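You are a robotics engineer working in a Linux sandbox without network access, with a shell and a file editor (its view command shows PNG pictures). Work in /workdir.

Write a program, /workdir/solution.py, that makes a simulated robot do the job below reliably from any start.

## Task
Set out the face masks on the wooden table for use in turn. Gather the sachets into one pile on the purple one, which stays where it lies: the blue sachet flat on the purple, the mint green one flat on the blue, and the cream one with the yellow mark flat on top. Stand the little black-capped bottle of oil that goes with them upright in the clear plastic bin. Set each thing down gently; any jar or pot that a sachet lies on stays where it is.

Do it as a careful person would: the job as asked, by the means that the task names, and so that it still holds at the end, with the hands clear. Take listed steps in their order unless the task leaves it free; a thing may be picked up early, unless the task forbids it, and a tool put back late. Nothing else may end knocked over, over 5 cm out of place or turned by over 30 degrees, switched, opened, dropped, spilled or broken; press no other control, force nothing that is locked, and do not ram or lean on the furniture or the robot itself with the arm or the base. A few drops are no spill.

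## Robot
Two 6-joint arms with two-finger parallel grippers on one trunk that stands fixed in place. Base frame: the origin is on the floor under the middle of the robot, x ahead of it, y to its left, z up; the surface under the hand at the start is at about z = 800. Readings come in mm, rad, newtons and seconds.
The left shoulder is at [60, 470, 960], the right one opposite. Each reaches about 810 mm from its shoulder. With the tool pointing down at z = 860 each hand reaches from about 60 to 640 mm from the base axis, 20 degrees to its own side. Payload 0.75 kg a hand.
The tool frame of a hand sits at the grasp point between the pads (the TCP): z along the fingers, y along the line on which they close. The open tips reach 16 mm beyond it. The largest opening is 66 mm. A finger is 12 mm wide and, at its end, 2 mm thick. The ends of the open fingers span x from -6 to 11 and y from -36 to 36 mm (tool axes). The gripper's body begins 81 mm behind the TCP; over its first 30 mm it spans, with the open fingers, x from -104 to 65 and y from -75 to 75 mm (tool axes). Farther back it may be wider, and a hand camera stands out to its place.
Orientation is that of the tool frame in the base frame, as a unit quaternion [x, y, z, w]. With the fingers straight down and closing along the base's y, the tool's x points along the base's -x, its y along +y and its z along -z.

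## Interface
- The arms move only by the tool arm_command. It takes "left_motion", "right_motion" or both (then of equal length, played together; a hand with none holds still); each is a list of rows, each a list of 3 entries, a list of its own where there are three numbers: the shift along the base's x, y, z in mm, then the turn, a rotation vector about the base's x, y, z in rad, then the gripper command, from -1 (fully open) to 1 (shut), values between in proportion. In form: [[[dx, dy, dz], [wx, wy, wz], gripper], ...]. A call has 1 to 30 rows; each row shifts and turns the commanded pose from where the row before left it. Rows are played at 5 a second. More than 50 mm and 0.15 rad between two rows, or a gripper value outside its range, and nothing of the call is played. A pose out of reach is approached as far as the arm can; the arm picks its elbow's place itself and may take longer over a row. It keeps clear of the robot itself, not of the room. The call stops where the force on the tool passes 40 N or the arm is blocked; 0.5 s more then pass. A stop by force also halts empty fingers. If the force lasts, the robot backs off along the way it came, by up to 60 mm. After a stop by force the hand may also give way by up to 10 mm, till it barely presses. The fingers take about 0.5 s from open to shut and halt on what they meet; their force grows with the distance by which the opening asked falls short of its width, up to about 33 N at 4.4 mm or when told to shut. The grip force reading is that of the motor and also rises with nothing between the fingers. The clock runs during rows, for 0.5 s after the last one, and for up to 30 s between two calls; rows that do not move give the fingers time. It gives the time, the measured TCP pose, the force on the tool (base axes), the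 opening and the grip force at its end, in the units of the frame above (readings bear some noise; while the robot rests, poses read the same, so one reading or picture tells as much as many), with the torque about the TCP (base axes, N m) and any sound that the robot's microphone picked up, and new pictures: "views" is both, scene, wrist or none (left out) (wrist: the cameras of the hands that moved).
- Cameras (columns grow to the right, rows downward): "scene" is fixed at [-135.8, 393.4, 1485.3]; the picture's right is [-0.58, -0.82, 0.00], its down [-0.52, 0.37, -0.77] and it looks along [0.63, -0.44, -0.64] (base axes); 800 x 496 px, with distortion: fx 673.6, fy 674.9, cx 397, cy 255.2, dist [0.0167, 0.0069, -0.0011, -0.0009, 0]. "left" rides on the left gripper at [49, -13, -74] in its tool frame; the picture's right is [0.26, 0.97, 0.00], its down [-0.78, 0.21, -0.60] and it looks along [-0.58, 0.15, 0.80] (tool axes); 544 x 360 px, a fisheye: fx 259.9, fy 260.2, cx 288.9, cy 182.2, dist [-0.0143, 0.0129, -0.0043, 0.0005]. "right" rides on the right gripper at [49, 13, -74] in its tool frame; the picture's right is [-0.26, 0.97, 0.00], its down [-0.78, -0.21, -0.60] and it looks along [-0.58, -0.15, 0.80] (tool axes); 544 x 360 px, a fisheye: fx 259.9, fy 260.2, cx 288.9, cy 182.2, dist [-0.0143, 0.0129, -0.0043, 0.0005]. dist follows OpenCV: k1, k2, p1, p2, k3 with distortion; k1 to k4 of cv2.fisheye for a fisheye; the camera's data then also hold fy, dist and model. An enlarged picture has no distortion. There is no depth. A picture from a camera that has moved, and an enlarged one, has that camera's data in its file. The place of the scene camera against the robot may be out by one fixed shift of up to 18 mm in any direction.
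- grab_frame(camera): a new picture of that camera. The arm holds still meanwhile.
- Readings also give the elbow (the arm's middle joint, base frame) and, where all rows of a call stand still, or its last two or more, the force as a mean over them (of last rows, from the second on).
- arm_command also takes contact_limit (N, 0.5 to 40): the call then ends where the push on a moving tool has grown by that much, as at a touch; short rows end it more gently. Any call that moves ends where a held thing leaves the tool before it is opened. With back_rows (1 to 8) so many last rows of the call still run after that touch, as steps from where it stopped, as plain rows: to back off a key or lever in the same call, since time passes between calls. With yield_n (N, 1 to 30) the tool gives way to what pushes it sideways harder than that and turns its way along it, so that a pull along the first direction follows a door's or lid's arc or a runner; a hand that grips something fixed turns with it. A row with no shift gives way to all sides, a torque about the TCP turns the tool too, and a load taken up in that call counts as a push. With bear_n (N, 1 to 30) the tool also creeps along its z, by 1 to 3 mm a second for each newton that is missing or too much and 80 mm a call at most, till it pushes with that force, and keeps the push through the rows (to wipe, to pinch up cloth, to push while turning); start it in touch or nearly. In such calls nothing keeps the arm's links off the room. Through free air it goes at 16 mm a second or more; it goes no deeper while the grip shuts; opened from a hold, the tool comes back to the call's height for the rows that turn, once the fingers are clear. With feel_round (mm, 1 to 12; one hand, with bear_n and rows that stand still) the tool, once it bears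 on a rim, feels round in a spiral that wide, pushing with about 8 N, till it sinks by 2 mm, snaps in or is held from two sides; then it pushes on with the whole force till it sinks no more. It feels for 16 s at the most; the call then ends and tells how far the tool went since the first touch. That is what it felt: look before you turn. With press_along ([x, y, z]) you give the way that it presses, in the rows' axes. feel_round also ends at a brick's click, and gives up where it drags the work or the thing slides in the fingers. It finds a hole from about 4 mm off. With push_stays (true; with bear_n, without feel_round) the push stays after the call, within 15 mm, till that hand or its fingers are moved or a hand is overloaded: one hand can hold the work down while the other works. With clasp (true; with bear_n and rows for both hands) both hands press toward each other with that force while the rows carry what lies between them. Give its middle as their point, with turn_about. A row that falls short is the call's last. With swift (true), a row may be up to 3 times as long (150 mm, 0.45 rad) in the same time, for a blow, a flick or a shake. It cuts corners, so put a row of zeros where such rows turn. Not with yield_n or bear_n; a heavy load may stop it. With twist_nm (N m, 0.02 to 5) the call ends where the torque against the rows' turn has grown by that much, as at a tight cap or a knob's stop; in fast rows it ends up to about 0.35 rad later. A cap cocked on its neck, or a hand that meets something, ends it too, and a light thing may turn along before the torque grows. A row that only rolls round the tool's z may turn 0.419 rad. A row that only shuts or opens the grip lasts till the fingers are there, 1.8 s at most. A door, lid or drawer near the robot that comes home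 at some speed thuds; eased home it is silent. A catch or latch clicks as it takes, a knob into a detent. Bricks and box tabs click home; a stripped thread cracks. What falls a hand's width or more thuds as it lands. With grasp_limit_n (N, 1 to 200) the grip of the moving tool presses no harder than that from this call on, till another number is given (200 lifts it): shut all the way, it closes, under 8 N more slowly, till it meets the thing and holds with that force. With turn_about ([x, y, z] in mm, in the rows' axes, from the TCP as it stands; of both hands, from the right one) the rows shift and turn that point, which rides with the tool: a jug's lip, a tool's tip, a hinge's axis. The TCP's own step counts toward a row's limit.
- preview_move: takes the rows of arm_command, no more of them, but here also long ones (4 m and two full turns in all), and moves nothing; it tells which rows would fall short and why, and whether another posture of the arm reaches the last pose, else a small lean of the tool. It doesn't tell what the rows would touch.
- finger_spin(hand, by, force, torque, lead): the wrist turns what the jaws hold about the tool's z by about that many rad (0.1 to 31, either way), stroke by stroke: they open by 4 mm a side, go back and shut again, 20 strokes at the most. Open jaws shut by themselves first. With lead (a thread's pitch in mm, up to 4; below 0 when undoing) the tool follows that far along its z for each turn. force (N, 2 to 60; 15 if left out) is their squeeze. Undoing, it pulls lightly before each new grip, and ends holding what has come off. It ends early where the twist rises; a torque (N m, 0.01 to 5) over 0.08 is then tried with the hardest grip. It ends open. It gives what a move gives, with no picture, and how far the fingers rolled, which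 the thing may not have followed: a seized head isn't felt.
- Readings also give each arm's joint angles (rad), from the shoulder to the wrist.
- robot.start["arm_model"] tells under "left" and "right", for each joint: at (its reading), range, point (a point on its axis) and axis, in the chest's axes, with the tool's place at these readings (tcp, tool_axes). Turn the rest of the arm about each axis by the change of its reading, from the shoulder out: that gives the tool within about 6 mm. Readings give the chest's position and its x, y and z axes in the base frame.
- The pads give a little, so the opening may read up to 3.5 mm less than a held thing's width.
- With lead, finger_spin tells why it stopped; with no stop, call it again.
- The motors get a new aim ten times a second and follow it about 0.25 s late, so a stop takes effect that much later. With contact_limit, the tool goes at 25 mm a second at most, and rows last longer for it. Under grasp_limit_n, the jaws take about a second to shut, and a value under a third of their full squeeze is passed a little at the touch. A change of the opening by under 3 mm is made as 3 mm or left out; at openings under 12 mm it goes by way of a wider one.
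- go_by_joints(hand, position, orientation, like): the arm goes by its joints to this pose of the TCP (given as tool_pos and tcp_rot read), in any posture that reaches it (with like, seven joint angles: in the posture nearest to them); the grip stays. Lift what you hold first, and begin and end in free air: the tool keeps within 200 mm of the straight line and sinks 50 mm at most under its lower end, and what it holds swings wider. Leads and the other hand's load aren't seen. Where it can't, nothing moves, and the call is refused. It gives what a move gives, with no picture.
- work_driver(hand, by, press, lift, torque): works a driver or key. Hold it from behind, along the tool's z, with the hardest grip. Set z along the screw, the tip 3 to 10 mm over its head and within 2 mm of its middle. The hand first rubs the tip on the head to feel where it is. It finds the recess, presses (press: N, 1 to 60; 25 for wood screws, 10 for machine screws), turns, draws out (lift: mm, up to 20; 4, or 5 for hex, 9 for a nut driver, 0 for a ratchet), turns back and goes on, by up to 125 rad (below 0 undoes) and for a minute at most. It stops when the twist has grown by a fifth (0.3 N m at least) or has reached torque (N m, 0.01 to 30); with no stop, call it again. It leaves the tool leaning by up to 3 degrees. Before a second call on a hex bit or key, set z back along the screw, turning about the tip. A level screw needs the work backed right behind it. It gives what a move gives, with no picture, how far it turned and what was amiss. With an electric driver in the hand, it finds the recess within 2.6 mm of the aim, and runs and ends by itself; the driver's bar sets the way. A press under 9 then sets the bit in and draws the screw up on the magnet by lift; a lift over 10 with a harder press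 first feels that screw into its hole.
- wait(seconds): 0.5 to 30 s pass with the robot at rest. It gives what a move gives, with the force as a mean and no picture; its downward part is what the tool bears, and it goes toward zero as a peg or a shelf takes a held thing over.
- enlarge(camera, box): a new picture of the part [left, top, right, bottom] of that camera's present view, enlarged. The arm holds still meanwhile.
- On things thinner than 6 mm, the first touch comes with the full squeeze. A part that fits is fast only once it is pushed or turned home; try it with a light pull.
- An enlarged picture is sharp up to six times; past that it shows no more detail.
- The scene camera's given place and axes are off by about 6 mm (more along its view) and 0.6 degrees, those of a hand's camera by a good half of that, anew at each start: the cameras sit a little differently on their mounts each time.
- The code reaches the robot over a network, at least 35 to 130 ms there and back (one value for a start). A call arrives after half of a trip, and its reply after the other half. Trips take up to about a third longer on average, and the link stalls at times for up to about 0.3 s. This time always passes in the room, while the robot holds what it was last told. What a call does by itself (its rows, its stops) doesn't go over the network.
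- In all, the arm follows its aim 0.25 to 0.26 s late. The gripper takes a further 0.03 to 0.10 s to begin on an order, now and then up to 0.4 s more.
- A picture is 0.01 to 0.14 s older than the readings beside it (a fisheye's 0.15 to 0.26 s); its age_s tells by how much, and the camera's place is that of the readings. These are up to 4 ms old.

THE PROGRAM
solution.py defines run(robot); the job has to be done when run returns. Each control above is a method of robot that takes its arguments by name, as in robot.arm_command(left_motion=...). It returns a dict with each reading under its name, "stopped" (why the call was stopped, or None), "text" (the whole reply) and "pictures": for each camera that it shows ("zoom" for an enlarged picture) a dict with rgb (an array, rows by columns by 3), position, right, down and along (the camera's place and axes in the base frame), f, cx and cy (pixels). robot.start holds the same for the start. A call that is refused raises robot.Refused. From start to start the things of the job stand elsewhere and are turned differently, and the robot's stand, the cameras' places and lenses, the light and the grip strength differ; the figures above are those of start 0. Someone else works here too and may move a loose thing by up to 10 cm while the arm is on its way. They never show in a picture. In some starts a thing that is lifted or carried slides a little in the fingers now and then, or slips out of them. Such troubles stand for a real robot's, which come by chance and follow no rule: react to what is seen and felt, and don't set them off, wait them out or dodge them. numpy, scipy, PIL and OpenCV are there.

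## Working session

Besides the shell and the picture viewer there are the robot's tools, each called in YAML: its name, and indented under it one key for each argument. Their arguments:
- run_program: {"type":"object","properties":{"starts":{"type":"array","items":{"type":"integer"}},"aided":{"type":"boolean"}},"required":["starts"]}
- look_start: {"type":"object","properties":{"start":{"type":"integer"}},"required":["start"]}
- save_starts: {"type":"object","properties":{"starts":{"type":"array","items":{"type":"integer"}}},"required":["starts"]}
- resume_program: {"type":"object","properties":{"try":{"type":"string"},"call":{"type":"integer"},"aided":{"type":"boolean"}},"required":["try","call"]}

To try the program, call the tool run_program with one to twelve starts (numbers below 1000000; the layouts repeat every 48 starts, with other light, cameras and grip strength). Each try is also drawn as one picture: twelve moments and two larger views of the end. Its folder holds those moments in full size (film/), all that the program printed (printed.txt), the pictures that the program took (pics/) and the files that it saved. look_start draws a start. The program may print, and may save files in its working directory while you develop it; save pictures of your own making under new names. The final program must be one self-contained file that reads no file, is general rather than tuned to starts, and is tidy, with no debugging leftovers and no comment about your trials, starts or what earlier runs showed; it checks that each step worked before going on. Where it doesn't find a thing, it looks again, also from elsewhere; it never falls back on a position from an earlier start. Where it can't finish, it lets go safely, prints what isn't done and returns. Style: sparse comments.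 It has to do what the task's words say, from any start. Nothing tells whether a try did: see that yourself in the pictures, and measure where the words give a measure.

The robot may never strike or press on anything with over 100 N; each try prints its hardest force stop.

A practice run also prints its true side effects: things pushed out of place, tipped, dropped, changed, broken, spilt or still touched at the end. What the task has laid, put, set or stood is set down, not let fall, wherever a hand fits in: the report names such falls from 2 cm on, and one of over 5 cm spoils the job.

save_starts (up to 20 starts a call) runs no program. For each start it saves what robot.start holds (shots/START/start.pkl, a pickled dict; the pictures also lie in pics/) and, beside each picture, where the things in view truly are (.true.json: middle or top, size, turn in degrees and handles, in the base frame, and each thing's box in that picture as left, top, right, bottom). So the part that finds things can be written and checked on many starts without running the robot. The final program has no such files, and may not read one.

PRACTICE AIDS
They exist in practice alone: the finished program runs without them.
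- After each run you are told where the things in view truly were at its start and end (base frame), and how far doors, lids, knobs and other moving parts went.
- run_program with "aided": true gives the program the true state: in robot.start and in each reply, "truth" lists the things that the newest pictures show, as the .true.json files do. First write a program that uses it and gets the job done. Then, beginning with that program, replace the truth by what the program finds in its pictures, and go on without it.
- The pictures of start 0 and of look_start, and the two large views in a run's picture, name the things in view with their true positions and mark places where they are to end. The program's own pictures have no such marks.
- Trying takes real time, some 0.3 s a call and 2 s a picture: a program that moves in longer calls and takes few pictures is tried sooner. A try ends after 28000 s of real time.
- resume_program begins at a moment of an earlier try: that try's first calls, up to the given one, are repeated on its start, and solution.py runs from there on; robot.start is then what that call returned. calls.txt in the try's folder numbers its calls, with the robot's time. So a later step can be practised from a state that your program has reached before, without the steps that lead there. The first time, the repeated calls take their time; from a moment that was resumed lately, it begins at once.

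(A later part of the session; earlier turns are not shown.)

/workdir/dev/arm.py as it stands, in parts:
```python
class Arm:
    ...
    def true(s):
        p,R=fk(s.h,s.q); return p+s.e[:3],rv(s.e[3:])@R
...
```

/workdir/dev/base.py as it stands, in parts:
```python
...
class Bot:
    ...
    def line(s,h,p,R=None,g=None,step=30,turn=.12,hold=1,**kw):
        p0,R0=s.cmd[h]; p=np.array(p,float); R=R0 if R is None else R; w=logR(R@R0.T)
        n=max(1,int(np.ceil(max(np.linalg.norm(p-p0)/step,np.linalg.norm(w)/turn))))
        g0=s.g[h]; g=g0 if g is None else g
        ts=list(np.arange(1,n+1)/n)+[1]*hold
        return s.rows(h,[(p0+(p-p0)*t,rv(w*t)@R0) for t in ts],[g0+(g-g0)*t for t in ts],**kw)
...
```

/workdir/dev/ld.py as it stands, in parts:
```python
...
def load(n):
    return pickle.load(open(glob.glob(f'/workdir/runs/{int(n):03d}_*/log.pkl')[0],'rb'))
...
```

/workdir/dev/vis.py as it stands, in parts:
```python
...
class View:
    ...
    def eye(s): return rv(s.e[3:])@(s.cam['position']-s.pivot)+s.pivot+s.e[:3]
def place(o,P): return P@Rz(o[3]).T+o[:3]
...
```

```bash
mkdir -p /workdir/src && cd /workdir/src && cat > a_geom.py <<'E'
"""Piles the face mask sachets on the purple one and stands the oil bottle in the clear bin."""
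from collections import namedtuple
from itertools import product

import cv2
import numpy as np
from scipy.optimize import least_squares
from scipy.spatial.transform import Rotation

# Sizes of the things, in mm. A thing's place is [x, y, z, yaw of its long side].
TABLE = 800.
SACHET = np.array([79., 57.5, 2.5])
STAND_HEIGHTS = (0., 53., 95.)
STAND_RADIUS = 37.
BOTTLE_RADIUS, BOTTLE_HEIGHT = 16., 83.
CAP_RADIUS, CAP_HEIGHT = 12., 18.
BIN = np.array([103., 73., 37.5])
ORDER = ('purple', 'blue', 'mint', 'cream')

UP = np.array([0., 0., 1.])
DEG = np.pi / 180


class Trouble(Exception):
    """A step did not go as planned."""


def turn(vector):
    return Rotation.from_rotvec(vector).as_matrix()


def turn_of(matrix):
    return Rotation.from_matrix(matrix).as_rotvec()


def about(axis, angle):
    return turn(np.multiply.outer(angle, np.eye(3)[axis]))


def level(angle):
    return np.array([np.cos(angle), np.sin(angle), 0.])


def wrap(angle, period=2 * np.pi):
    return (angle + period / 2) % period - period / 2


def norm(vector):
    return np.linalg.norm(vector, axis=-1)


def placed(place, points):
    return points @ about(2, place[3]).T + place[:3]


# ---------------------------------------------------------------- kinematics

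UPPER_ARM, ELBOW_SKEW, FOREARM, HAND, TIP = 305.85, .1959, 300., 199.8, 15.
LOW = np.array([-3.054, -1.815, .035, -3.054, 0., -3.054])
HIGH = np.array([3.054, 1.2217, 2.75, 3.054, 2.199, 3.054])
SHOULDER = {'left': np.array([60., 470., 960.]), 'right': np.array([60., -470., 960.])}
SENSE = {'left': np.array([-1., 1, 1, -1, 1, -1]), 'right': np.ones(6)}
OUTWARD = {'left': 1, 'right': -1}


def links(side, joints):
    q = (joints * SENSE[side]).T
    waist = about(2, q[0])
    elbow = SHOULDER[side] + UPPER_ARM * (waist @ about(1, q[1] + ELBOW_SKEW))[..., 2]
    forearm = waist @ about(1, q[1] + q[2])
    return elbow, elbow + FOREARM * forearm[..., 2], forearm @ about(2, q[3]) @ about(1, q[4]) @ about(2, q[5])


def forward(side, joints):
    _, wrist, axes = links(side, joints)
    return wrist + HAND * axes[..., 2], axes


def inverse(side, tcp, axes):
    """Joint angles for tool poses, and the wrist's distance from the shoulder."""
    wrist = tcp - HAND * axes[..., 2] - SHOULDER[side]
    x, y, z = wrist.T
    span = norm(wrist)
    bend = np.arccos(np.clip((span ** 2 - UPPER_ARM ** 2 - FOREARM ** 2) / (2 * UPPER_ARM * FOREARM), -1, 1))
    raised = np.arctan2(np.hypot(x, y), z) - np.arctan2(FOREARM * np.sin(bend), UPPER_ARM + FOREARM * np.cos(bend))
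    waist = np.arctan2(y, x)
    m = np.swapaxes(about(2, waist) @ about(1, raised + bend), -1, -2) @ axes
    q = [waist, raised - ELBOW_SKEW, bend + ELBOW_SKEW, np.arctan2(m[..., 1, 2], m[..., 0, 2]),
         np.arccos(np.clip(m[..., 2, 2], -1, 1)), np.arctan2(m[..., 2, 1], -m[..., 2, 0])]
    return np.stack(q, -1) * SENSE[side], span


# A waypoint is [x, y, z of the fingertips' middle, heading, pitch below level, opening].
# A hold tells how the tool is rolled about its fingers and leant about its closing line.
Hold = namedtuple('Hold', 'side roll lean')


def waypoint(tip, heading, pitch, opening):
    return np.array([*tip, heading, pitch, opening], float)


def shifted(point, shift):
    return point + np.r_[shift, 0, 0, 0]


def poses(hold, way):
    axes = (about(2, way[..., 3]) @ about(1, np.pi / 2 + way[..., 4])
            @ about(2, hold.roll) @ about(1, hold.lean))
    return way[..., :3] - TIP * axes[..., 2], axes


def refine(way, step, swing):
    way = np.asarray(way)
    points = [way[:1]]
    for a, b in zip(way, way[1:]):
        count = int(max(norm(b[:3] - a[:3]) / step, np.abs(b[3:5] - a[3:5]).max() / swing)) + 1
        points.append(np.linspace(a, b, count + 1)[1:])
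    return np.concatenate(points)
E
cat > d_plan.py <<'E'


# ---------------------------------------------------------------- planning

Solid = namedtuple('Solid', 'place half radius hollow', defaults=(False,))
PLATFORM = Solid(np.array([-120., 0., 783., 0.]), np.array([300., 620., 50.]), 0.)
CARRY_HEIGHT = 1030.
BITE = 15.


def box_skin(*spans, pitch=13.):
    axes = [np.linspace(a, b, int(abs(b - a) / pitch) + 2) for a, b in spans]
    grid = np.stack(np.meshgrid(*axes, indexing='ij'), -1)
    inner = np.zeros(grid.shape[:3], bool)
    inner[1:-1, 1:-1, 1:-1] = True
    return grid[~inner]


def body_skin(side):
    wrist = [[42 * np.cos(a), 42 * np.sin(a), z] for a in np.arange(16) * np.pi / 8 for z in range(-240, -140, 16)]
    return np.concatenate([box_skin((-23, 19), (-75, 75), (-99, -74)),
                           box_skin((-113, -42), (-22, 22), (-137, -90)),
                           box_skin((-42, 10), (-26, 26), (-137, -99)),
                           box_skin((19, 63), -OUTWARD[side] * np.array([4, 29]), (-98, -74)), wrist])


def finger_skin():
    tip = np.array([[x, y, TIP] for x in (-6, 0, 6) for y in (0, 2)])
    root = np.array([[x, y, -48] for x in (-28, 0, 26) for y in (6, 26)])
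    return np.concatenate([*np.linspace(tip, root, 7), root - 13 * UP, root - 26 * UP])


BODY = {side: body_skin(side) for side in SHOULDER}
FINGER = finger_skin()


def cylinder(centre, radius, height):
    return Solid(np.array([centre[0], centre[1], TABLE + height / 2, 0.]), np.array([radius, radius, height / 2]), radius)


def clearance(points, solids):
    points = points.reshape(-1, 3)
    points = points[points[:, 2] < TABLE + 150]
    least = 50.
    for solid in solids:
        local = np.abs((points - solid.place[:3]) @ about(2, solid.place[3])) - solid.half
        local = local[(local < least).all(1)]
        if len(local):
            corner = local[:, :2] + solid.radius
            sideways = norm(np.maximum(corner, 0)) + np.minimum(corner.max(1), 0) - solid.radius
            if solid.hollow:
                sideways = np.abs(sideways + 3) - 3
            gaps = np.stack([sideways, local[:, 2]], 1)
            least = min(least, (norm(np.maximum(gaps, 0)) + np.minimum(gaps.max(1), 0)).min())
    return least


def squeeze(margin, least, ample):
    """The cost of a margin: nothing when ample, 10 at the least, endless below that."""
    return np.inf if margin < least else 10 * (max(ample - margin, 0) / (ample - least)) ** 2


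def room_cost(side, joints, openings, solids):
    elbow, wrist, axes = links(side, joints)
    tcp = wrist + HAND * axes[..., 2]
    finger = FINGER + np.multiply.outer(openings / 2, [0, 1, 0])[:, None]
    fingers = np.concatenate([finger, finger * [1, -1, 1]], 1) @ np.swapaxes(axes, 1, 2) + tcp[:, None]
    body = BODY[side] @ np.swapaxes(axes, 1, 2) + tcp[:, None]
    forearm = np.linspace(wrist, elbow, 8) - 40 * UP
    cost = squeeze(body[..., 2].min() - TABLE, 6, 16)
    if np.isfinite(cost):
        cost += squeeze(min(clearance(part, solids) for part in (body, fingers, forearm)), 4, 22)
    return cost


def way_cost(hold, way, solids):
    way = refine(way, 20, .15)
    joints, span = inverse(hold.side, *poses(hold, way))
    if len(way) > 1 and np.abs(np.diff(joints, axis=0)).max() > .55:
        return np.inf
    cost = (squeeze(600 - span.max(), 0, 25) + squeeze(joints[:, 4].min(), .2, .45)
            + squeeze(min((joints - LOW).min(), (HIGH - joints).min()), .08, .25))
    return cost + room_cost(hold.side, joints, way[:, 5], solids) if np.isfinite(cost) else cost


def cheapest(options, count=1):
    """The best of (prior cost, function giving further cost and result), working out as few as possible."""
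    found = []
    for prior, work_out in sorted(options, key=lambda option: option[0]):
        if len(found) >= count and prior >= found[count - 1][0]:
            break
        cost, result = work_out()
        if np.isfinite(cost):
            found = sorted(found + [(prior + cost, result)], key=lambda item: item[0])
    return found[:count]


def within_reach(hold, point, span=575.):
    """The waypoint, drawn level towards the shoulder if the arm would be stretched there."""
    tcp, axes = poses(hold, point)
    wrist = tcp - HAND * axes[:, 2] - SHOULDER[hold.side]
    excess = norm(wrist[:2]) - np.sqrt(max(span ** 2 - wrist[2] ** 2, 0))
    return shifted(point, -max(excess, 0) * level(np.arctan2(wrist[1], wrist[0])))


def carry(hold, start, end, solids):
    """The cheaper way round from one raised waypoint to another: its cost and the whole turns added to the heading."""
    near = start[3] + wrap(end[3] - start[3])
    ways = []
    for heading in (near, near - 2 * np.pi * np.sign(near - start[3])):
        way = refine([start, np.r_[end[:3], heading, end[4:]]], 60, .4)
        way = np.array([start] + [within_reach(hold, point) for point in way[1:]])
        ways.append((way_cost(hold, way, solids) + .5 * abs(heading - start[3]), way))
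    return min(ways, key=lambda item: item[0])


Grasp = namedtuple('Grasp', 'hold edge pitch hang')
Lay = namedtuple('Lay', 'turn pitch hang slide')


def grasp_way(grasp, place):
    """Waypoints that put one finger under an edge of a sachet, close on it and lift it till it hangs."""
    heading = place[3] + grasp.edge * np.pi / 2
    ahead, half = level(heading), SACHET[grasp.edge % 2]
    pinch = place[:3] - ahead * (half - BITE)
    opening = 46.
    under = pinch - UP * (8 + BITE * np.tan(grasp.pitch - 5 * DEG))
    across = ahead * np.sin(grasp.pitch) + UP * np.cos(grasp.pitch)
    inside = waypoint(under + across * opening / 2, heading, grasp.pitch, opening)
    hanging = pinch + UP * (2 * half - BITE + 36) + ahead * 20
    return np.array([within_reach(grasp.hold, shifted(inside, UP * 130 - ahead * 55)),
                     shifted(inside, UP * 60 - ahead * 38), shifted(inside, -ahead * 28), inside,
                     waypoint(pinch + UP * 6, heading, grasp.pitch, 14),
                     waypoint(pinch + UP * 56 + ahead * 10, heading, min(grasp.pitch + 12 * DEG, grasp.hang), 0),
                     waypoint(hanging, heading, grasp.hang, 0),
                     within_reach(grasp.hold, waypoint([*hanging[:2], max(hanging[2], CARRY_HEIGHT)], heading, grasp.hang, 0))])


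def droop(pitch):
    return np.interp(pitch / DEG, (30, 40, 70, 85), (56, 63, 86, 90)) * DEG


def lay_way(grasp, lay, pile):
    """Waypoints that land the hanging sachet's far edge on the pile and swing it down flat, and its slope at each."""
    heading = pile[3] + lay.turn
    ahead, half = level(heading), SACHET[grasp.edge % 2]
    free, steepest = 2 * half - BITE, droop(lay.hang)
    far = pile[:3] + ahead * (half - 1.5) + UP * 7

    def at(slope, short):
        pitch = np.interp(slope, (0, steepest), (lay.pitch, lay.hang))
        return waypoint(far - ahead * (short + free * np.cos(slope)) + UP * free * np.sin(slope), heading, pitch, 0)

    slopes = np.r_[np.linspace(steepest, 30 * DEG, 4), 20 * DEG, 10 * DEG, 2 * DEG]
    arc = [at(slope, short) for slope, short in zip(slopes, lay.slide * np.array([1, 1, 1, 1, .3, 0, 0]))]
    above = [within_reach(grasp.hold, shifted(arc[0], UP * rise)) for rise in (CARRY_HEIGHT - arc[0][2], 40)]
    return np.array(above + arc), np.r_[steepest, steepest, slopes]


def release_way(last):
    ahead, pitch = level(last[3]), last[4]
    opened = np.r_[last[:3] + 7 * (ahead * np.sin(pitch) + UP * np.cos(pitch)), last[3:5], 14]
    drawn = shifted(opened, -ahead * (BITE + 12))
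    return np.array([last, opened, drawn, shifted(drawn, UP * 70 - ahead * 10), shifted(drawn, UP * 170 - ahead * 20)])


def sheet_points(grasp, way, slopes):
    half, width = SACHET[grasp.edge % 2], SACHET[1 - grasp.edge % 2]
    grid = np.stack(np.meshgrid(np.linspace(-BITE, 2 * half - BITE, 12), np.linspace(-width, width, 13), 0.), -1)
    rows = refine(np.c_[way[:, :4], slopes], 15, .15)
    return grid.reshape(-1, 3) @ np.swapaxes(about(2, rows[:, 3]) @ about(1, rows[:, 4]), 1, 2) + rows[:, None, :3]


def lay_options(grasp, pile, solids):
    def work_out(lay):
        way, slopes = lay_way(grasp, lay, pile)
        cost = way_cost(grasp.hold, np.r_[way, release_way(way[-1])[1:]], solids)
        if np.isfinite(cost):
            cost += squeeze(clearance(sheet_points(grasp, way, slopes), solids), -6, 18)
        return cost, lay

    options = []
    for step, (pitch, hang, strain), slide in product(
            range(36), ((47, 70, 0), (57, 75, 1), (67, 80, 3), (78, 85, 6), (47, 50, 2), (40, 40, 5)), (0, 40, 75)):
        lay = Lay(step * 10 * DEG, pitch * DEG, hang * DEG, slide)
        askew = abs(wrap(lay.turn - grasp.edge * np.pi / 2, np.pi)) / DEG
        options.append((.25 * min(askew, 50) + strain + slide / 25, lambda lay=lay: work_out(lay)))
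    return options


def plan_sachet(place, pile, around_place, around_pile):
    def grasps(hold, long_edge):
        def work_out(grasp):
            return way_cost(hold, grasp_way(grasp, place), around_place), grasp

        return [(abs(pitch - 25) ** 1.3 / 6 + (70 - hang) / 12,
                 lambda grasp=Grasp(hold, edge, pitch * DEG, hang * DEG): work_out(grasp))
                for edge, pitch, hang in product(((0, 2), (1, 3))[long_edge], (18, 25, 32, 39, 46), (70, 48))]

    def work_out(hold, long_edge):
        best = np.inf, None
        takes = cheapest(grasps(hold, long_edge), 4)
        lays = cheapest(lay_options(takes[0][1], pile, around_pile), 3) if takes else []
        for (take_cost, grasp), (lay_cost, lay) in product(takes, lays):
            if take_cost + lay_cost < best[0]:
                cost = carry(hold, grasp_way(grasp, place)[-1], lay_way(grasp, lay, pile)[0][0], around_pile)[0]
                best = min(best, (take_cost + lay_cost + cost, (grasp, lay)), key=lambda item: item[0])
        return best

    options = [(abs(lean) / 7 + 12 * (not long_edge) + 3 * (camera < 0),
                lambda hold=Hold(side, -camera * OUTWARD[side] * np.pi / 2, lean * DEG), long_edge=long_edge:
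                work_out(hold, long_edge))
               for side, camera, lean, long_edge in product(SHOULDER, (1, -1), (0, -20, 20, -38, 38), (True, False))]
    found = cheapest(options)
    return found[0] if found else None
E
cat > /workdir/dev/lib.py <<'E'
import glob,json,pickle,time,os,sys
for f in sorted(glob.glob('/workdir/src/[a-y]_*.py')): exec(compile(open(f).read(),f,'exec'))
np.set_printoptions(suppress=True,precision=2,linewidth=170)
def name_truth(T):
    o={}; S=sorted({(tuple(t['centre']),t['yaw']) for t in T if t['name']=='face mask sachet' and 'centre' in t and 'yaw' in t})
    for c,y in S:
        n='blue' if c[2]>880 else 'purple' if c[2]<820 else 'mint' if 'cream' in o else 'cream'
        o[n]=np.array([c[0],c[1],c[2]+.5,np.radians(y+90)])
    for t in T:
        if 'centre' not in t: continue
        if t['name']=='oil dropper bottle': o['bottle']=np.array([*t['centre'],0.])
        if t['name']=='clear organiser bin': o['bin']=np.array([*t['centre'],np.radians(t['yaw']+90)])
    return o
def truth(s):
    T=[]
    for c in ['scene','left','right']: T+=[t for t in json.load(open(f'/workdir/shots/{s%48}/pics/000_{c}.true.json'))['things'] if 'centre' in t]
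    return name_truth(T)
def start(s): return pickle.load(open(f'/workdir/shots/{s}/start.pkl','rb'))
def show(ims,name,cols=2,scale=1,gain=1):
    ims=[np.clip(i.astype(float)*gain,0,255).astype(np.uint8) for i in ims]
    ims=[np.dstack([i]*3) if i.ndim==2 else i for i in ims]
    H=max(i.shape[0] for i in ims); W=max(i.shape[1] for i in ims)
    ims=[cv2.copyMakeBorder(i,0,H-i.shape[0],0,W-i.shape[1],cv2.BORDER_CONSTANT) for i in ims]
    while len(ims)%cols: ims.append(ims[0]*0)
    im=np.vstack([np.hstack(ims[i:i+cols]) for i in range(0,len(ims),cols)])
    if scale!=1: im=cv2.resize(im,None,fx=scale,fy=scale,interpolation=cv2.INTER_AREA)
    cv2.imwrite(f'/workdir/view/{name}.png',im[:,:,::-1])
E
cat > /workdir/dev/tplan.py <<'E'
exec(open('/workdir/dev/lib.py').read())
from multiprocessing import Pool
def one(s):
    W=truth(s); out='%2d'%s; t0=time.time()
    pile=W['purple'].copy()
    for i,n in enumerate(ORDER[1:]):
        base=[PLATFORM,cylinder(W['bottle'],16,83),Solid(W['bin'],BIN,15.)]+[Solid(W[k],SACHET,8.) for k in ORDER[i+2:]]
        st={k:cylinder(W[k],37,W[k][2]-802.5) for k in ORDER[1:]}
        r=plan_sachet(W[n],pile,base+[v for k,v in st.items() if k!=n],base+list(st.values()))
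        pile[2]+=5
        if r is None: out+=' | NONE'; continue
        c,(g,l)=r
        out+=' | %4.1f %s%s%+3d h%+4d p%d/%d > %+4d a%2d p%d/%d s%2d'%(c,g.hold.side[0],'u' if g.hold.roll*OUTWARD[g.hold.side]<0 else 'd',round(g.hold.lean/DEG),round(wrap(W[n][3]+g.edge*np.pi/2)/DEG),round(g.pitch/DEG),round(g.hang/DEG),round(wrap(pile[3]+l.turn)/DEG),round(abs(wrap(l.turn-g.edge*np.pi/2,np.pi))/DEG),round(l.pitch/DEG),round(l.hang/DEG),l.slide)
    return out+' %ds'%(time.time()-t0)
if __name__=='__main__':
    S=[int(a) for a in sys.argv[1:]] or range(48)
    with Pool(2) as p:
        for o in p.imap(one,S): print(o,flush=True)
E
cd /workdir; export OMP_NUM_THREADS=1 OPENBLAS_NUM_THREADS=1; python - <<'E'
exec(open('/workdir/dev/lib.py').read())
print(poses(Hold('left',0,0),waypoint([300,0,900],0,np.pi/2,0)))
print(poses(Hold('left',-np.pi/2,0),waypoint([300,0,900],-np.pi/2,0,0)))
m=0
for s in range(48):
    r=start(s)
    for h in SHOULDER:
        q=np.array(r[h+'_joint angles'])[[0,1,3,4,5,6]]; p,R=forward(h,q); m=max(m,norm(p-r[h+'_tool_pos']),np.abs(inverse(h,p,R)[0]-q).max())
print(m)
E
timeout 500 python dev/tplan.py 0 1 2 3
```

```text
(array([300.,   0., 915.]), array([[-1.,  0.,  0.],
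       [ 0.,  1.,  0.],
       [-0.,  0., -1.]]))
(array([300.,  15., 900.]), array([[-1.,  0.,  0.],
       [-0., -0., -1.],
       [-0., -1.,  0.]]))
0.9934712163955279
 0 | NONE | 14.2 lu +0 h -90 p25/70 >  -84 a 0 p57/75 s 0 |  4.6 lu-20 h -90 p25/70 >  -84 a 0 p47/70 s 0 15s
 1 | 38.2 lu +0 h -90 p39/48 >   -8 a20 p57/75 s75 | 20.1 lu +0 h -90 p25/70 >  -68 a80 p47/50 s 0 | 14.7 lu +0 h -90 p25/70 >  -68 a80 p47/50 s 0 16s
 2 | 50.2 ld-20 h -90 p46/48 >  +61 a30 p78/85 s40 | 12.6 lu-20 h -90 p25/70 >  -79 a10 p67/80 s 0 |  9.7 lu-20 h -90 p25/70 >  -79 a10 p67/80 s 0 16s
 3 | 23.1 lu +0 h -90 p39/48 >   +8 a 0 p67/80 s75 | 11.1 lu +0 h -90 p25/70 >   +8 a 0 p67/80 s75 |  7.6 lu +0 h -90 p25/70 >   -2 a10 p57/75 s75 14s
```

```bash
cd /workdir; export OMP_NUM_THREADS=1 OPENBLAS_NUM_THREADS=1; timeout 570 python dev/tplan.py $(seq 4 47)
```

```text
 4 | 48.5 lu-20 h -90 p18/48 >   -9 a30 p47/50 s40 | 21.1 lu-20 h -90 p25/70 >  -79 a40 p57/75 s75 |  6.6 lu +0 h -90 p25/70 >  -49 a10 p47/50 s 0 13s
 5 | 29.7 ru-20 h +90 p32/70 >  +56 a60 p47/50 s40 | 16.9 lu+20 h -90 p25/48 >   -4 a 0 p78/85 s75 |  9.9 lu+20 h -90 p25/70 >   -4 a 0 p67/80 s75 17s
 6 | 51.1 ld-38 h  +0 p25/70 >  +93 a80 p78/85 s40 | 14.5 lu +0 h -90 p25/70 >  -77 a20 p47/70 s 0 |  7.1 lu-20 h -90 p25/70 >  -87 a10 p57/75 s 0 19s
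 7 | 27.2 ru +0 h +90 p32/70 >  +30 a30 p78/85 s40 | 14.7 lu +0 h -90 p25/70 >  -80 a80 p47/50 s 0 | 14.4 lu+20 h -90 p25/70 >  -10 a10 p67/80 s40 26s
 8 | 25.4 lu +0 h -90 p39/70 >   -4 a20 p57/75 s75 | 16.7 lu +0 h -90 p25/70 >   -4 a20 p67/80 s75 |  9.9 lu +0 h -90 p25/70 >   -4 a20 p57/75 s75 14s
 9 | 36.5 lu +0 h -90 p39/48 >  -72 a10 p78/85 s75 | 10.5 lu +0 h -90 p25/70 >  -82 a20 p47/50 s 0 |  2.1 lu +0 h -90 p25/70 >  -62 a 0 p47/70 s40 12s
10 | 29.0 lu-20 h -90 p32/70 > -100 a40 p78/85 s40 | 20.0 lu-20 h -90 p25/70 >  -90 a50 p67/80 s40 | 14.7 lu +0 h -90 p25/70 >  -70 a70 p47/50 s 0 14s
11 | 32.7 lu-20 h -90 p32/70 >  -79 a10 p78/85 s75 | 11.6 lu-20 h -90 p25/70 >  -79 a10 p67/80 s75 |  4.8 lu +0 h -90 p25/70 >  -59 a10 p47/50 s 0 9s
12 | NONE | 26.5 lu-20 h -90 p25/70 >  -96 a90 p57/75 s40 | 13.3 lu+20 h -90 p25/70 >   +4 a10 p67/80 s40 17s
13 | 22.9 lu +0 h -90 p39/70 >  -78 a50 p47/50 s 0 | 14.6 lu +0 h -90 p25/70 >  -78 a50 p47/50 s 0 |  7.9 lu+20 h -90 p25/70 >  -38 a10 p47/50 s 0 11s
14 | 40.3 lu+20 h -90 p46/48 >  +10 a20 p78/85 s40 | 15.2 lu +0 h -90 p25/70 >  -70 a80 p47/50 s 0 | 14.4 lu +0 h -90 p25/70 >  -60 a90 p47/70 s40 14s
15 | 18.8 ru +0 h +90 p32/70 >  +91 a20 p47/50 s75 |  3.0 lu +0 h -90 p25/70 >  -69 a 0 p47/50 s 0 |  3.0 lu +0 h -90 p25/70 >  -69 a 0 p47/50 s 0 9s
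16 | 46.3 lu+20 h -90 p46/48 >  +24 a20 p78/85 s75 | 11.7 lu-38 h -90 p25/70 > -126 a10 p67/80 s 0 | 14.7 lu +0 h -90 p25/70 >  -66 a70 p47/50 s 0 13s
17 | 34.3 ru-20 h +90 p32/70 >  +50 a60 p47/50 s40 | 20.9 lu+20 h -90 p25/48 >   +0 a10 p78/85 s75 | 10.6 lu+20 h -90 p25/70 >  -10 a 0 p67/80 s75 16s
18 | 32.8 lu +0 h -90 p39/70 >  -17 a70 p47/50 s 0 |  9.8 lu +0 h -90 p25/70 >  -57 a30 p47/50 s 0 |  9.8 lu +0 h -90 p25/70 >  -57 a30 p47/50 s 0 11s
19 | 19.6 rd-38 h -90 p39/70 >  -44 a10 p57/75 s 0 |  9.4 lu-20 h -90 p25/70 >  -44 a10 p47/50 s40 | 11.5 lu +0 h -90 p25/70 >  -34 a20 p47/50 s40 11s
20 | 28.2 rd-38 h -90 p39/70 >  -23 a10 p57/75 s40 | 19.9 lu-20 h -90 p25/70 >  -63 a30 p57/75 s75 | 11.6 lu +0 h -90 p25/70 >  -23 a10 p47/50 s 0 15s
21 | 50.2 lu+20 h -90 p46/48 >  +12 a50 p78/85 s 0 | 10.4 lu-20 h -90 p25/70 > -118 a 0 p78/85 s 0 |  9.1 lu-20 h -90 p25/70 > -118 a 0 p67/80 s 0 16s
22 | 27.1 ld-38 h  +0 p25/70 >  +42 a10 p57/75 s40 | 14.5 lu-20 h -90 p25/70 >  -48 a10 p47/50 s 0 | 14.8 lu +0 h -90 p25/70 >  -18 a40 p47/50 s 0 16s
23 | 26.1 ld-38 h  +0 p25/70 >  +42 a 0 p67/80 s40 | 12.4 lu +0 h -90 p25/70 >  -48 a 0 p47/50 s 0 | 11.0 lu +0 h -90 p25/70 >  -48 a 0 p47/50 s 0 15s
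24 |  6.3 ru +0 h +90 p25/70 >  +62 a 0 p47/50 s75 | 15.2 lu-20 h -90 p25/70 > -118 a 0 p78/85 s 0 | 16.8 ld-38 h +90 p32/70 >  +52 a10 p57/75 s 0 9s
25 | 40.2 lu-38 h -90 p46/70 >  -91 a90 p78/85 s75 | 18.8 lu +0 h -90 p25/70 >  -71 a70 p47/50 s40 | 11.0 lu +0 h -90 p25/70 >  -21 a20 p47/50 s40 14s
26 | 26.4 lu-20 h -90 p25/48 >  -66 a10 p78/85 s40 |  4.9 lu +0 h -90 p25/70 >  -56 a 0 p57/75 s75 |  1.9 lu +0 h -90 p25/70 >  -56 a 0 p47/70 s40 9s
27 | 26.4 lu +0 h -90 p39/48 >   +4 a20 p47/50 s75 | 15.0 lu +0 h -90 p25/70 >   +4 a20 p47/50 s75 | 13.2 lu +0 h -90 p25/70 >   -6 a30 p47/50 s75 12s
28 | 18.2 ru +0 h +90 p25/70 >  +84 a10 p47/50 s75 | 59.0 ld-20 h  +0 p25/70 >  -16 a 0 p40/40 s75 | 28.1 rd-20 h  +0 p39/70 >  -16 a 0 p47/50 s 0 10s
29 | 50.4 lu-38 h -90 p46/70 >  -86 a50 p78/85 s75 | 24.1 lu-38 h -90 p25/70 > -116 a20 p78/85 s 0 | 16.3 lu +0 h -90 p25/70 >  -66 a70 p47/50 s40 15s
30 | 29.7 lu-38 h -90 p46/48 >  -94 a10 p78/85 s75 | 14.3 lu +0 h -90 p25/70 >  -64 a40 p47/50 s40 | 14.2 lu +0 h -90 p25/70 >  -64 a40 p47/50 s40 14s
31 | 27.8 rd-38 h -90 p39/70 >  -39 a80 p57/75 s 0 | 16.7 lu-20 h -90 p25/70 >  -99 a40 p47/50 s40 | 17.1 lu +0 h -90 p25/70 >  -29 a70 p47/50 s40 12s
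32 | 23.8 lu +0 h -90 p39/70 >  -19 a30 p47/50 s 0 | 14.8 lu +0 h -90 p25/70 >  -59 a70 p47/50 s 0 | 14.8 lu +0 h -90 p25/70 >  -59 a70 p47/50 s 0 11s
33 | 33.2 ld-38 h  +0 p25/48 >  +44 a10 p57/75 s75 | 20.4 lu-20 h -90 p25/70 >  -46 a10 p47/50 s40 | 11.7 lu-20 h -90 p25/70 >  -46 a10 p47/50 s40 13s
34 | 33.0 lu-20 h -90 p32/70 >  -83 a30 p78/85 s40 | 15.9 lu-20 h -90 p25/70 >  -83 a30 p57/75 s40 |  2.4 lu +0 h -90 p25/70 >  -53 a 0 p47/50 s 0 9s
35 | 23.9 ru +0 h +90 p32/70 >  +25 a60 p57/75 s75 | 10.4 lu +0 h -90 p25/70 > -105 a10 p47/50 s40 | 13.5 lu +0 h -90 p25/70 > -105 a10 p47/50 s40 15s
36 | 30.4 lu +0 h -90 p39/70 >  +32 a40 p78/85 s75 | 13.4 ld-20 h +90 p25/70 >  +72 a 0 p78/85 s 0 | 13.7 ld-38 h +90 p25/70 >  +72 a 0 p67/80 s 0 17s
37 | 34.7 ld-20 h -90 p46/48 >  +24 a10 p47/50 s40 | 16.6 lu +0 h -90 p25/70 >  -56 a70 p47/50 s40 | 16.5 lu +0 h -90 p25/70 >  -56 a70 p47/50 s40 12s
38 | 47.3 lu-38 h -90 p46/70 >  -72 a20 p78/85 s75 |  6.9 lu +0 h -90 p25/70 >  -62 a10 p47/50 s 0 |  4.7 lu +0 h -90 p25/70 >  -62 a10 p47/50 s 0 10s
39 | 37.3 ru-20 h +90 p32/70 >  +47 a80 p47/50 s40 | 18.6 lu-20 h -90 p25/70 >  -63 a10 p67/80 s75 | 14.5 lu +0 h -90 p25/70 >  -43 a10 p57/75 s75 15s
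40 |  7.4 ru +0 h +90 p25/70 >  +80 a 0 p47/50 s75 | 22.3 ru-20 h +90 p25/48 >  +90 a10 p47/50 s 0 | 28.3 rd-20 h  +0 p39/70 >  -10 a 0 p47/50 s 0 10s
41 | 12.4 ru-20 h +90 p25/70 >  +38 a 0 p47/50 s40 | 26.8 lu +0 h -90 p25/48 >  -52 a90 p47/50 s40 | 20.1 lu +0 h -90 p25/70 >  -52 a90 p47/50 s40 10s
42 | 17.5 lu +0 h -90 p39/70 >  -67 a20 p47/50 s40 |  4.9 lu-20 h -90 p25/70 >  -87 a 0 p47/50 s 0 |  4.9 lu-20 h -90 p25/70 >  -87 a 0 p47/50 s 0 4s
43 | 33.3 lu-20 h -90 p32/70 >  -10 a20 p47/50 s40 | 23.1 lu-20 h -90 p25/70 >  -70 a80 p57/75 s75 | 10.0 lu+20 h -90 p25/70 >  +10 a 0 p57/75 s75 11s
44 | 51.7 ld-38 h  +0 p25/70 >  +54 a40 p78/85 s40 | 27.6 lu-38 h -90 p25/70 >  -86 a90 p78/85 s75 |  8.4 lu +0 h -90 p25/70 >   -6 a10 p47/50 s40 12s
45 | 26.9 ld-20 h -90 p46/48 >  +25 a 0 p47/50 s 0 | 17.4 lu+20 h -90 p25/48 >  +15 a10 p67/80 s75 | 13.1 lu+20 h -90 p25/70 >   +5 a20 p57/75 s75 13s
46 | 30.4 lu +0 h -90 p39/70 >  -10 a10 p67/80 s75 | 13.4 lu +0 h -90 p25/70 >   +0 a 0 p67/80 s75 |  4.8 lu +0 h -90 p25/70 >   +0 a 0 p57/75 s75 11s
47 | 16.1 lu +0 h -90 p39/70 >  -64 a 0 p78/85 s40 |  3.2 lu +0 h -90 p25/70 >  -64 a 0 p67/80 s 0 |  0.2 lu +0 h -90 p25/70 >  -64 a 0 p47/70 s 0 6s
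```

```bash
cd /workdir; df -h . | tail -1; ls runs/011_start17/pics | head -12; head -12 runs/011_start17/calls.txt | cut -c1-200; du -sh runs/011_start17/*; python - <<'E'
import pickle
L=pickle.load(open('/workdir/runs/011_start17/log.pkl','rb'))
for tag,r,c in L[:8]:
    print(tag,[k for k in r.keys()][:30] if tag!='move' else '')
print(L[3][1]['text'])
for tag,r,c in L:
    if r.get('pictures'):
        for k,v in r['pictures'].items(): print(k,{a:(b if a!='rgb' else b.shape) for a,b in v.items()})
        print(r['text']); break
E
cat > /tmp/a.py <<'E'
exec(open('/workdir/dev/lib.py').read())
o=[]
for s in range(48):
    r=start(s)
    for c in ['scene','left','right']:
        im=cv2.blur(r['pictures'][c]['rgb'].astype(np.float32),(5,5))+1; L=np.log(im); F=np.dstack([L[...,0]-L[...,1],L[...,2]-L[...,1]])
        w=(F[...,0]-F[...,1]>.25)&(im[...,1]>25)
        o.append([*np.median(F[w],0),np.median(im[...,1][w]),w.mean()])
o=np.array(o); print(np.percentile(o,[0,5,50,95,100],axis=0))
E
python /tmp/a.py
```

```text
/dev/vda        252G  1.8G   80G   3% /
000_left.json
000_left.png
000_right.json
000_right.png
000_scene.json
000_scene.png
007_left.json
007_left.png
009_left.json
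009_left.png
012_left.json
012_left.png
1 2.2 s arm_command
2 4.2 s arm_command
3 6.5 s go_by_joints
4 8.3 s arm_command
5 9.1 s arm_command
6 9.2 s grab_frame
7 11.1 s arm_command
8 11.2 s grab_frame
9 13.0 s arm_command
10 13.1 s grab_frame
11 14.4 s arm_command
12 16.4 s arm_command
4.0K	runs/011_start17/calls.txt
2.1M	runs/011_start17/film
968K	runs/011_start17/film.png
13M	runs/011_start17/log.pkl
7.1M	runs/011_start17/pics
4.0K	runs/011_start17/printed.txt
20K	runs/011_start17/solution.py
move 
move 
joints ['stopped', 'text', 'time', 'left_tool_pos', 'left_tcp_rot', 'left_ft_force', 'left_torque', 'left_width', 'left_finger_force', 'left_joint angles', 'left_elbow', 'right_tool_pos', 'right_tcp_rot', 'right_ft_force', 'right_torque', 'right_width', 'right_finger_force', 'right_joint angles', 'right_elbow', 'chest position', 'chest axes', 'truth', 'pictures']
move 
move 
left ['stopped', 'text', 'taken', 'truth', 'pictures']
move 
left ['stopped', 'text', 'taken', 'truth', 'pictures']
time: 8.3
left_tool_pos: [529.3, 273.6, 925.2]
left_tcp_rot: [-0.002, 0.793, -0.609, -0.002]
left_ft_force: [-2.9, 1.2, 4.4]
left_torque: [-0.11, 0.12, -0.4]
left_width: 46.2
left_finger_force: 0.2
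left_joint angles: [0.007, 0.661, 0.0, 1.564, 1.365, 1.407, -0.634]
left_elbow: [291.0, 468.3, 1159.9]
right_tool_pos: [332.1, -148.1, 1154.2]
right_tcp_rot: [-0.001, 1.0, -0.002, 0.0]
right_ft_force: [-10.5, -13.5, -13.0]
right_torque: [0.18, -0.14, 0.03]
right_width: 66.1
right_finger_force: 0.0
right_joint angles: [0.869, 0.319, 0.0, 0.813, -0.002, 2.014, 0.867]
right_elbow: [156.9, -355.0, 1225.9]
left joints allow a turn about the tool's z of: [2.269, -3.665]
chest position: [-0.1, 0.1, 960.0]
chest axes: [[1.0, 0.0, 0.0], [0.0, 1.0, 0.0], [0.0, 0.0, 1.0]]
left {'position': array([480. , 340.9, 962.2]), 'right': array([-0.2612,  0.2507, -0.9322]), 'down': array([ 0.775 ,  0.6301, -0.0477]), 'along': array([ 0.5754, -0.7349, -0.3589]), 'f': 259.9, 'cx': 288.9, 'cy': 182.2, 'fy': 260.2, 'dist': array([-0.0143,  0.0129, -0.0043,  0.0005]), 'model': 'fisheye', 'age_s': 0.177, 'rgb': (360, 544, 3)}
taken
[[ -0.    -0.37  57.52   0.07]
 [  0.03  -0.34  62.2    0.17]
 [  0.07  -0.3   95.18   0.23]
 [  0.1   -0.26 121.44   0.42]
 [  0.16  -0.21 128.6    0.45]]
```

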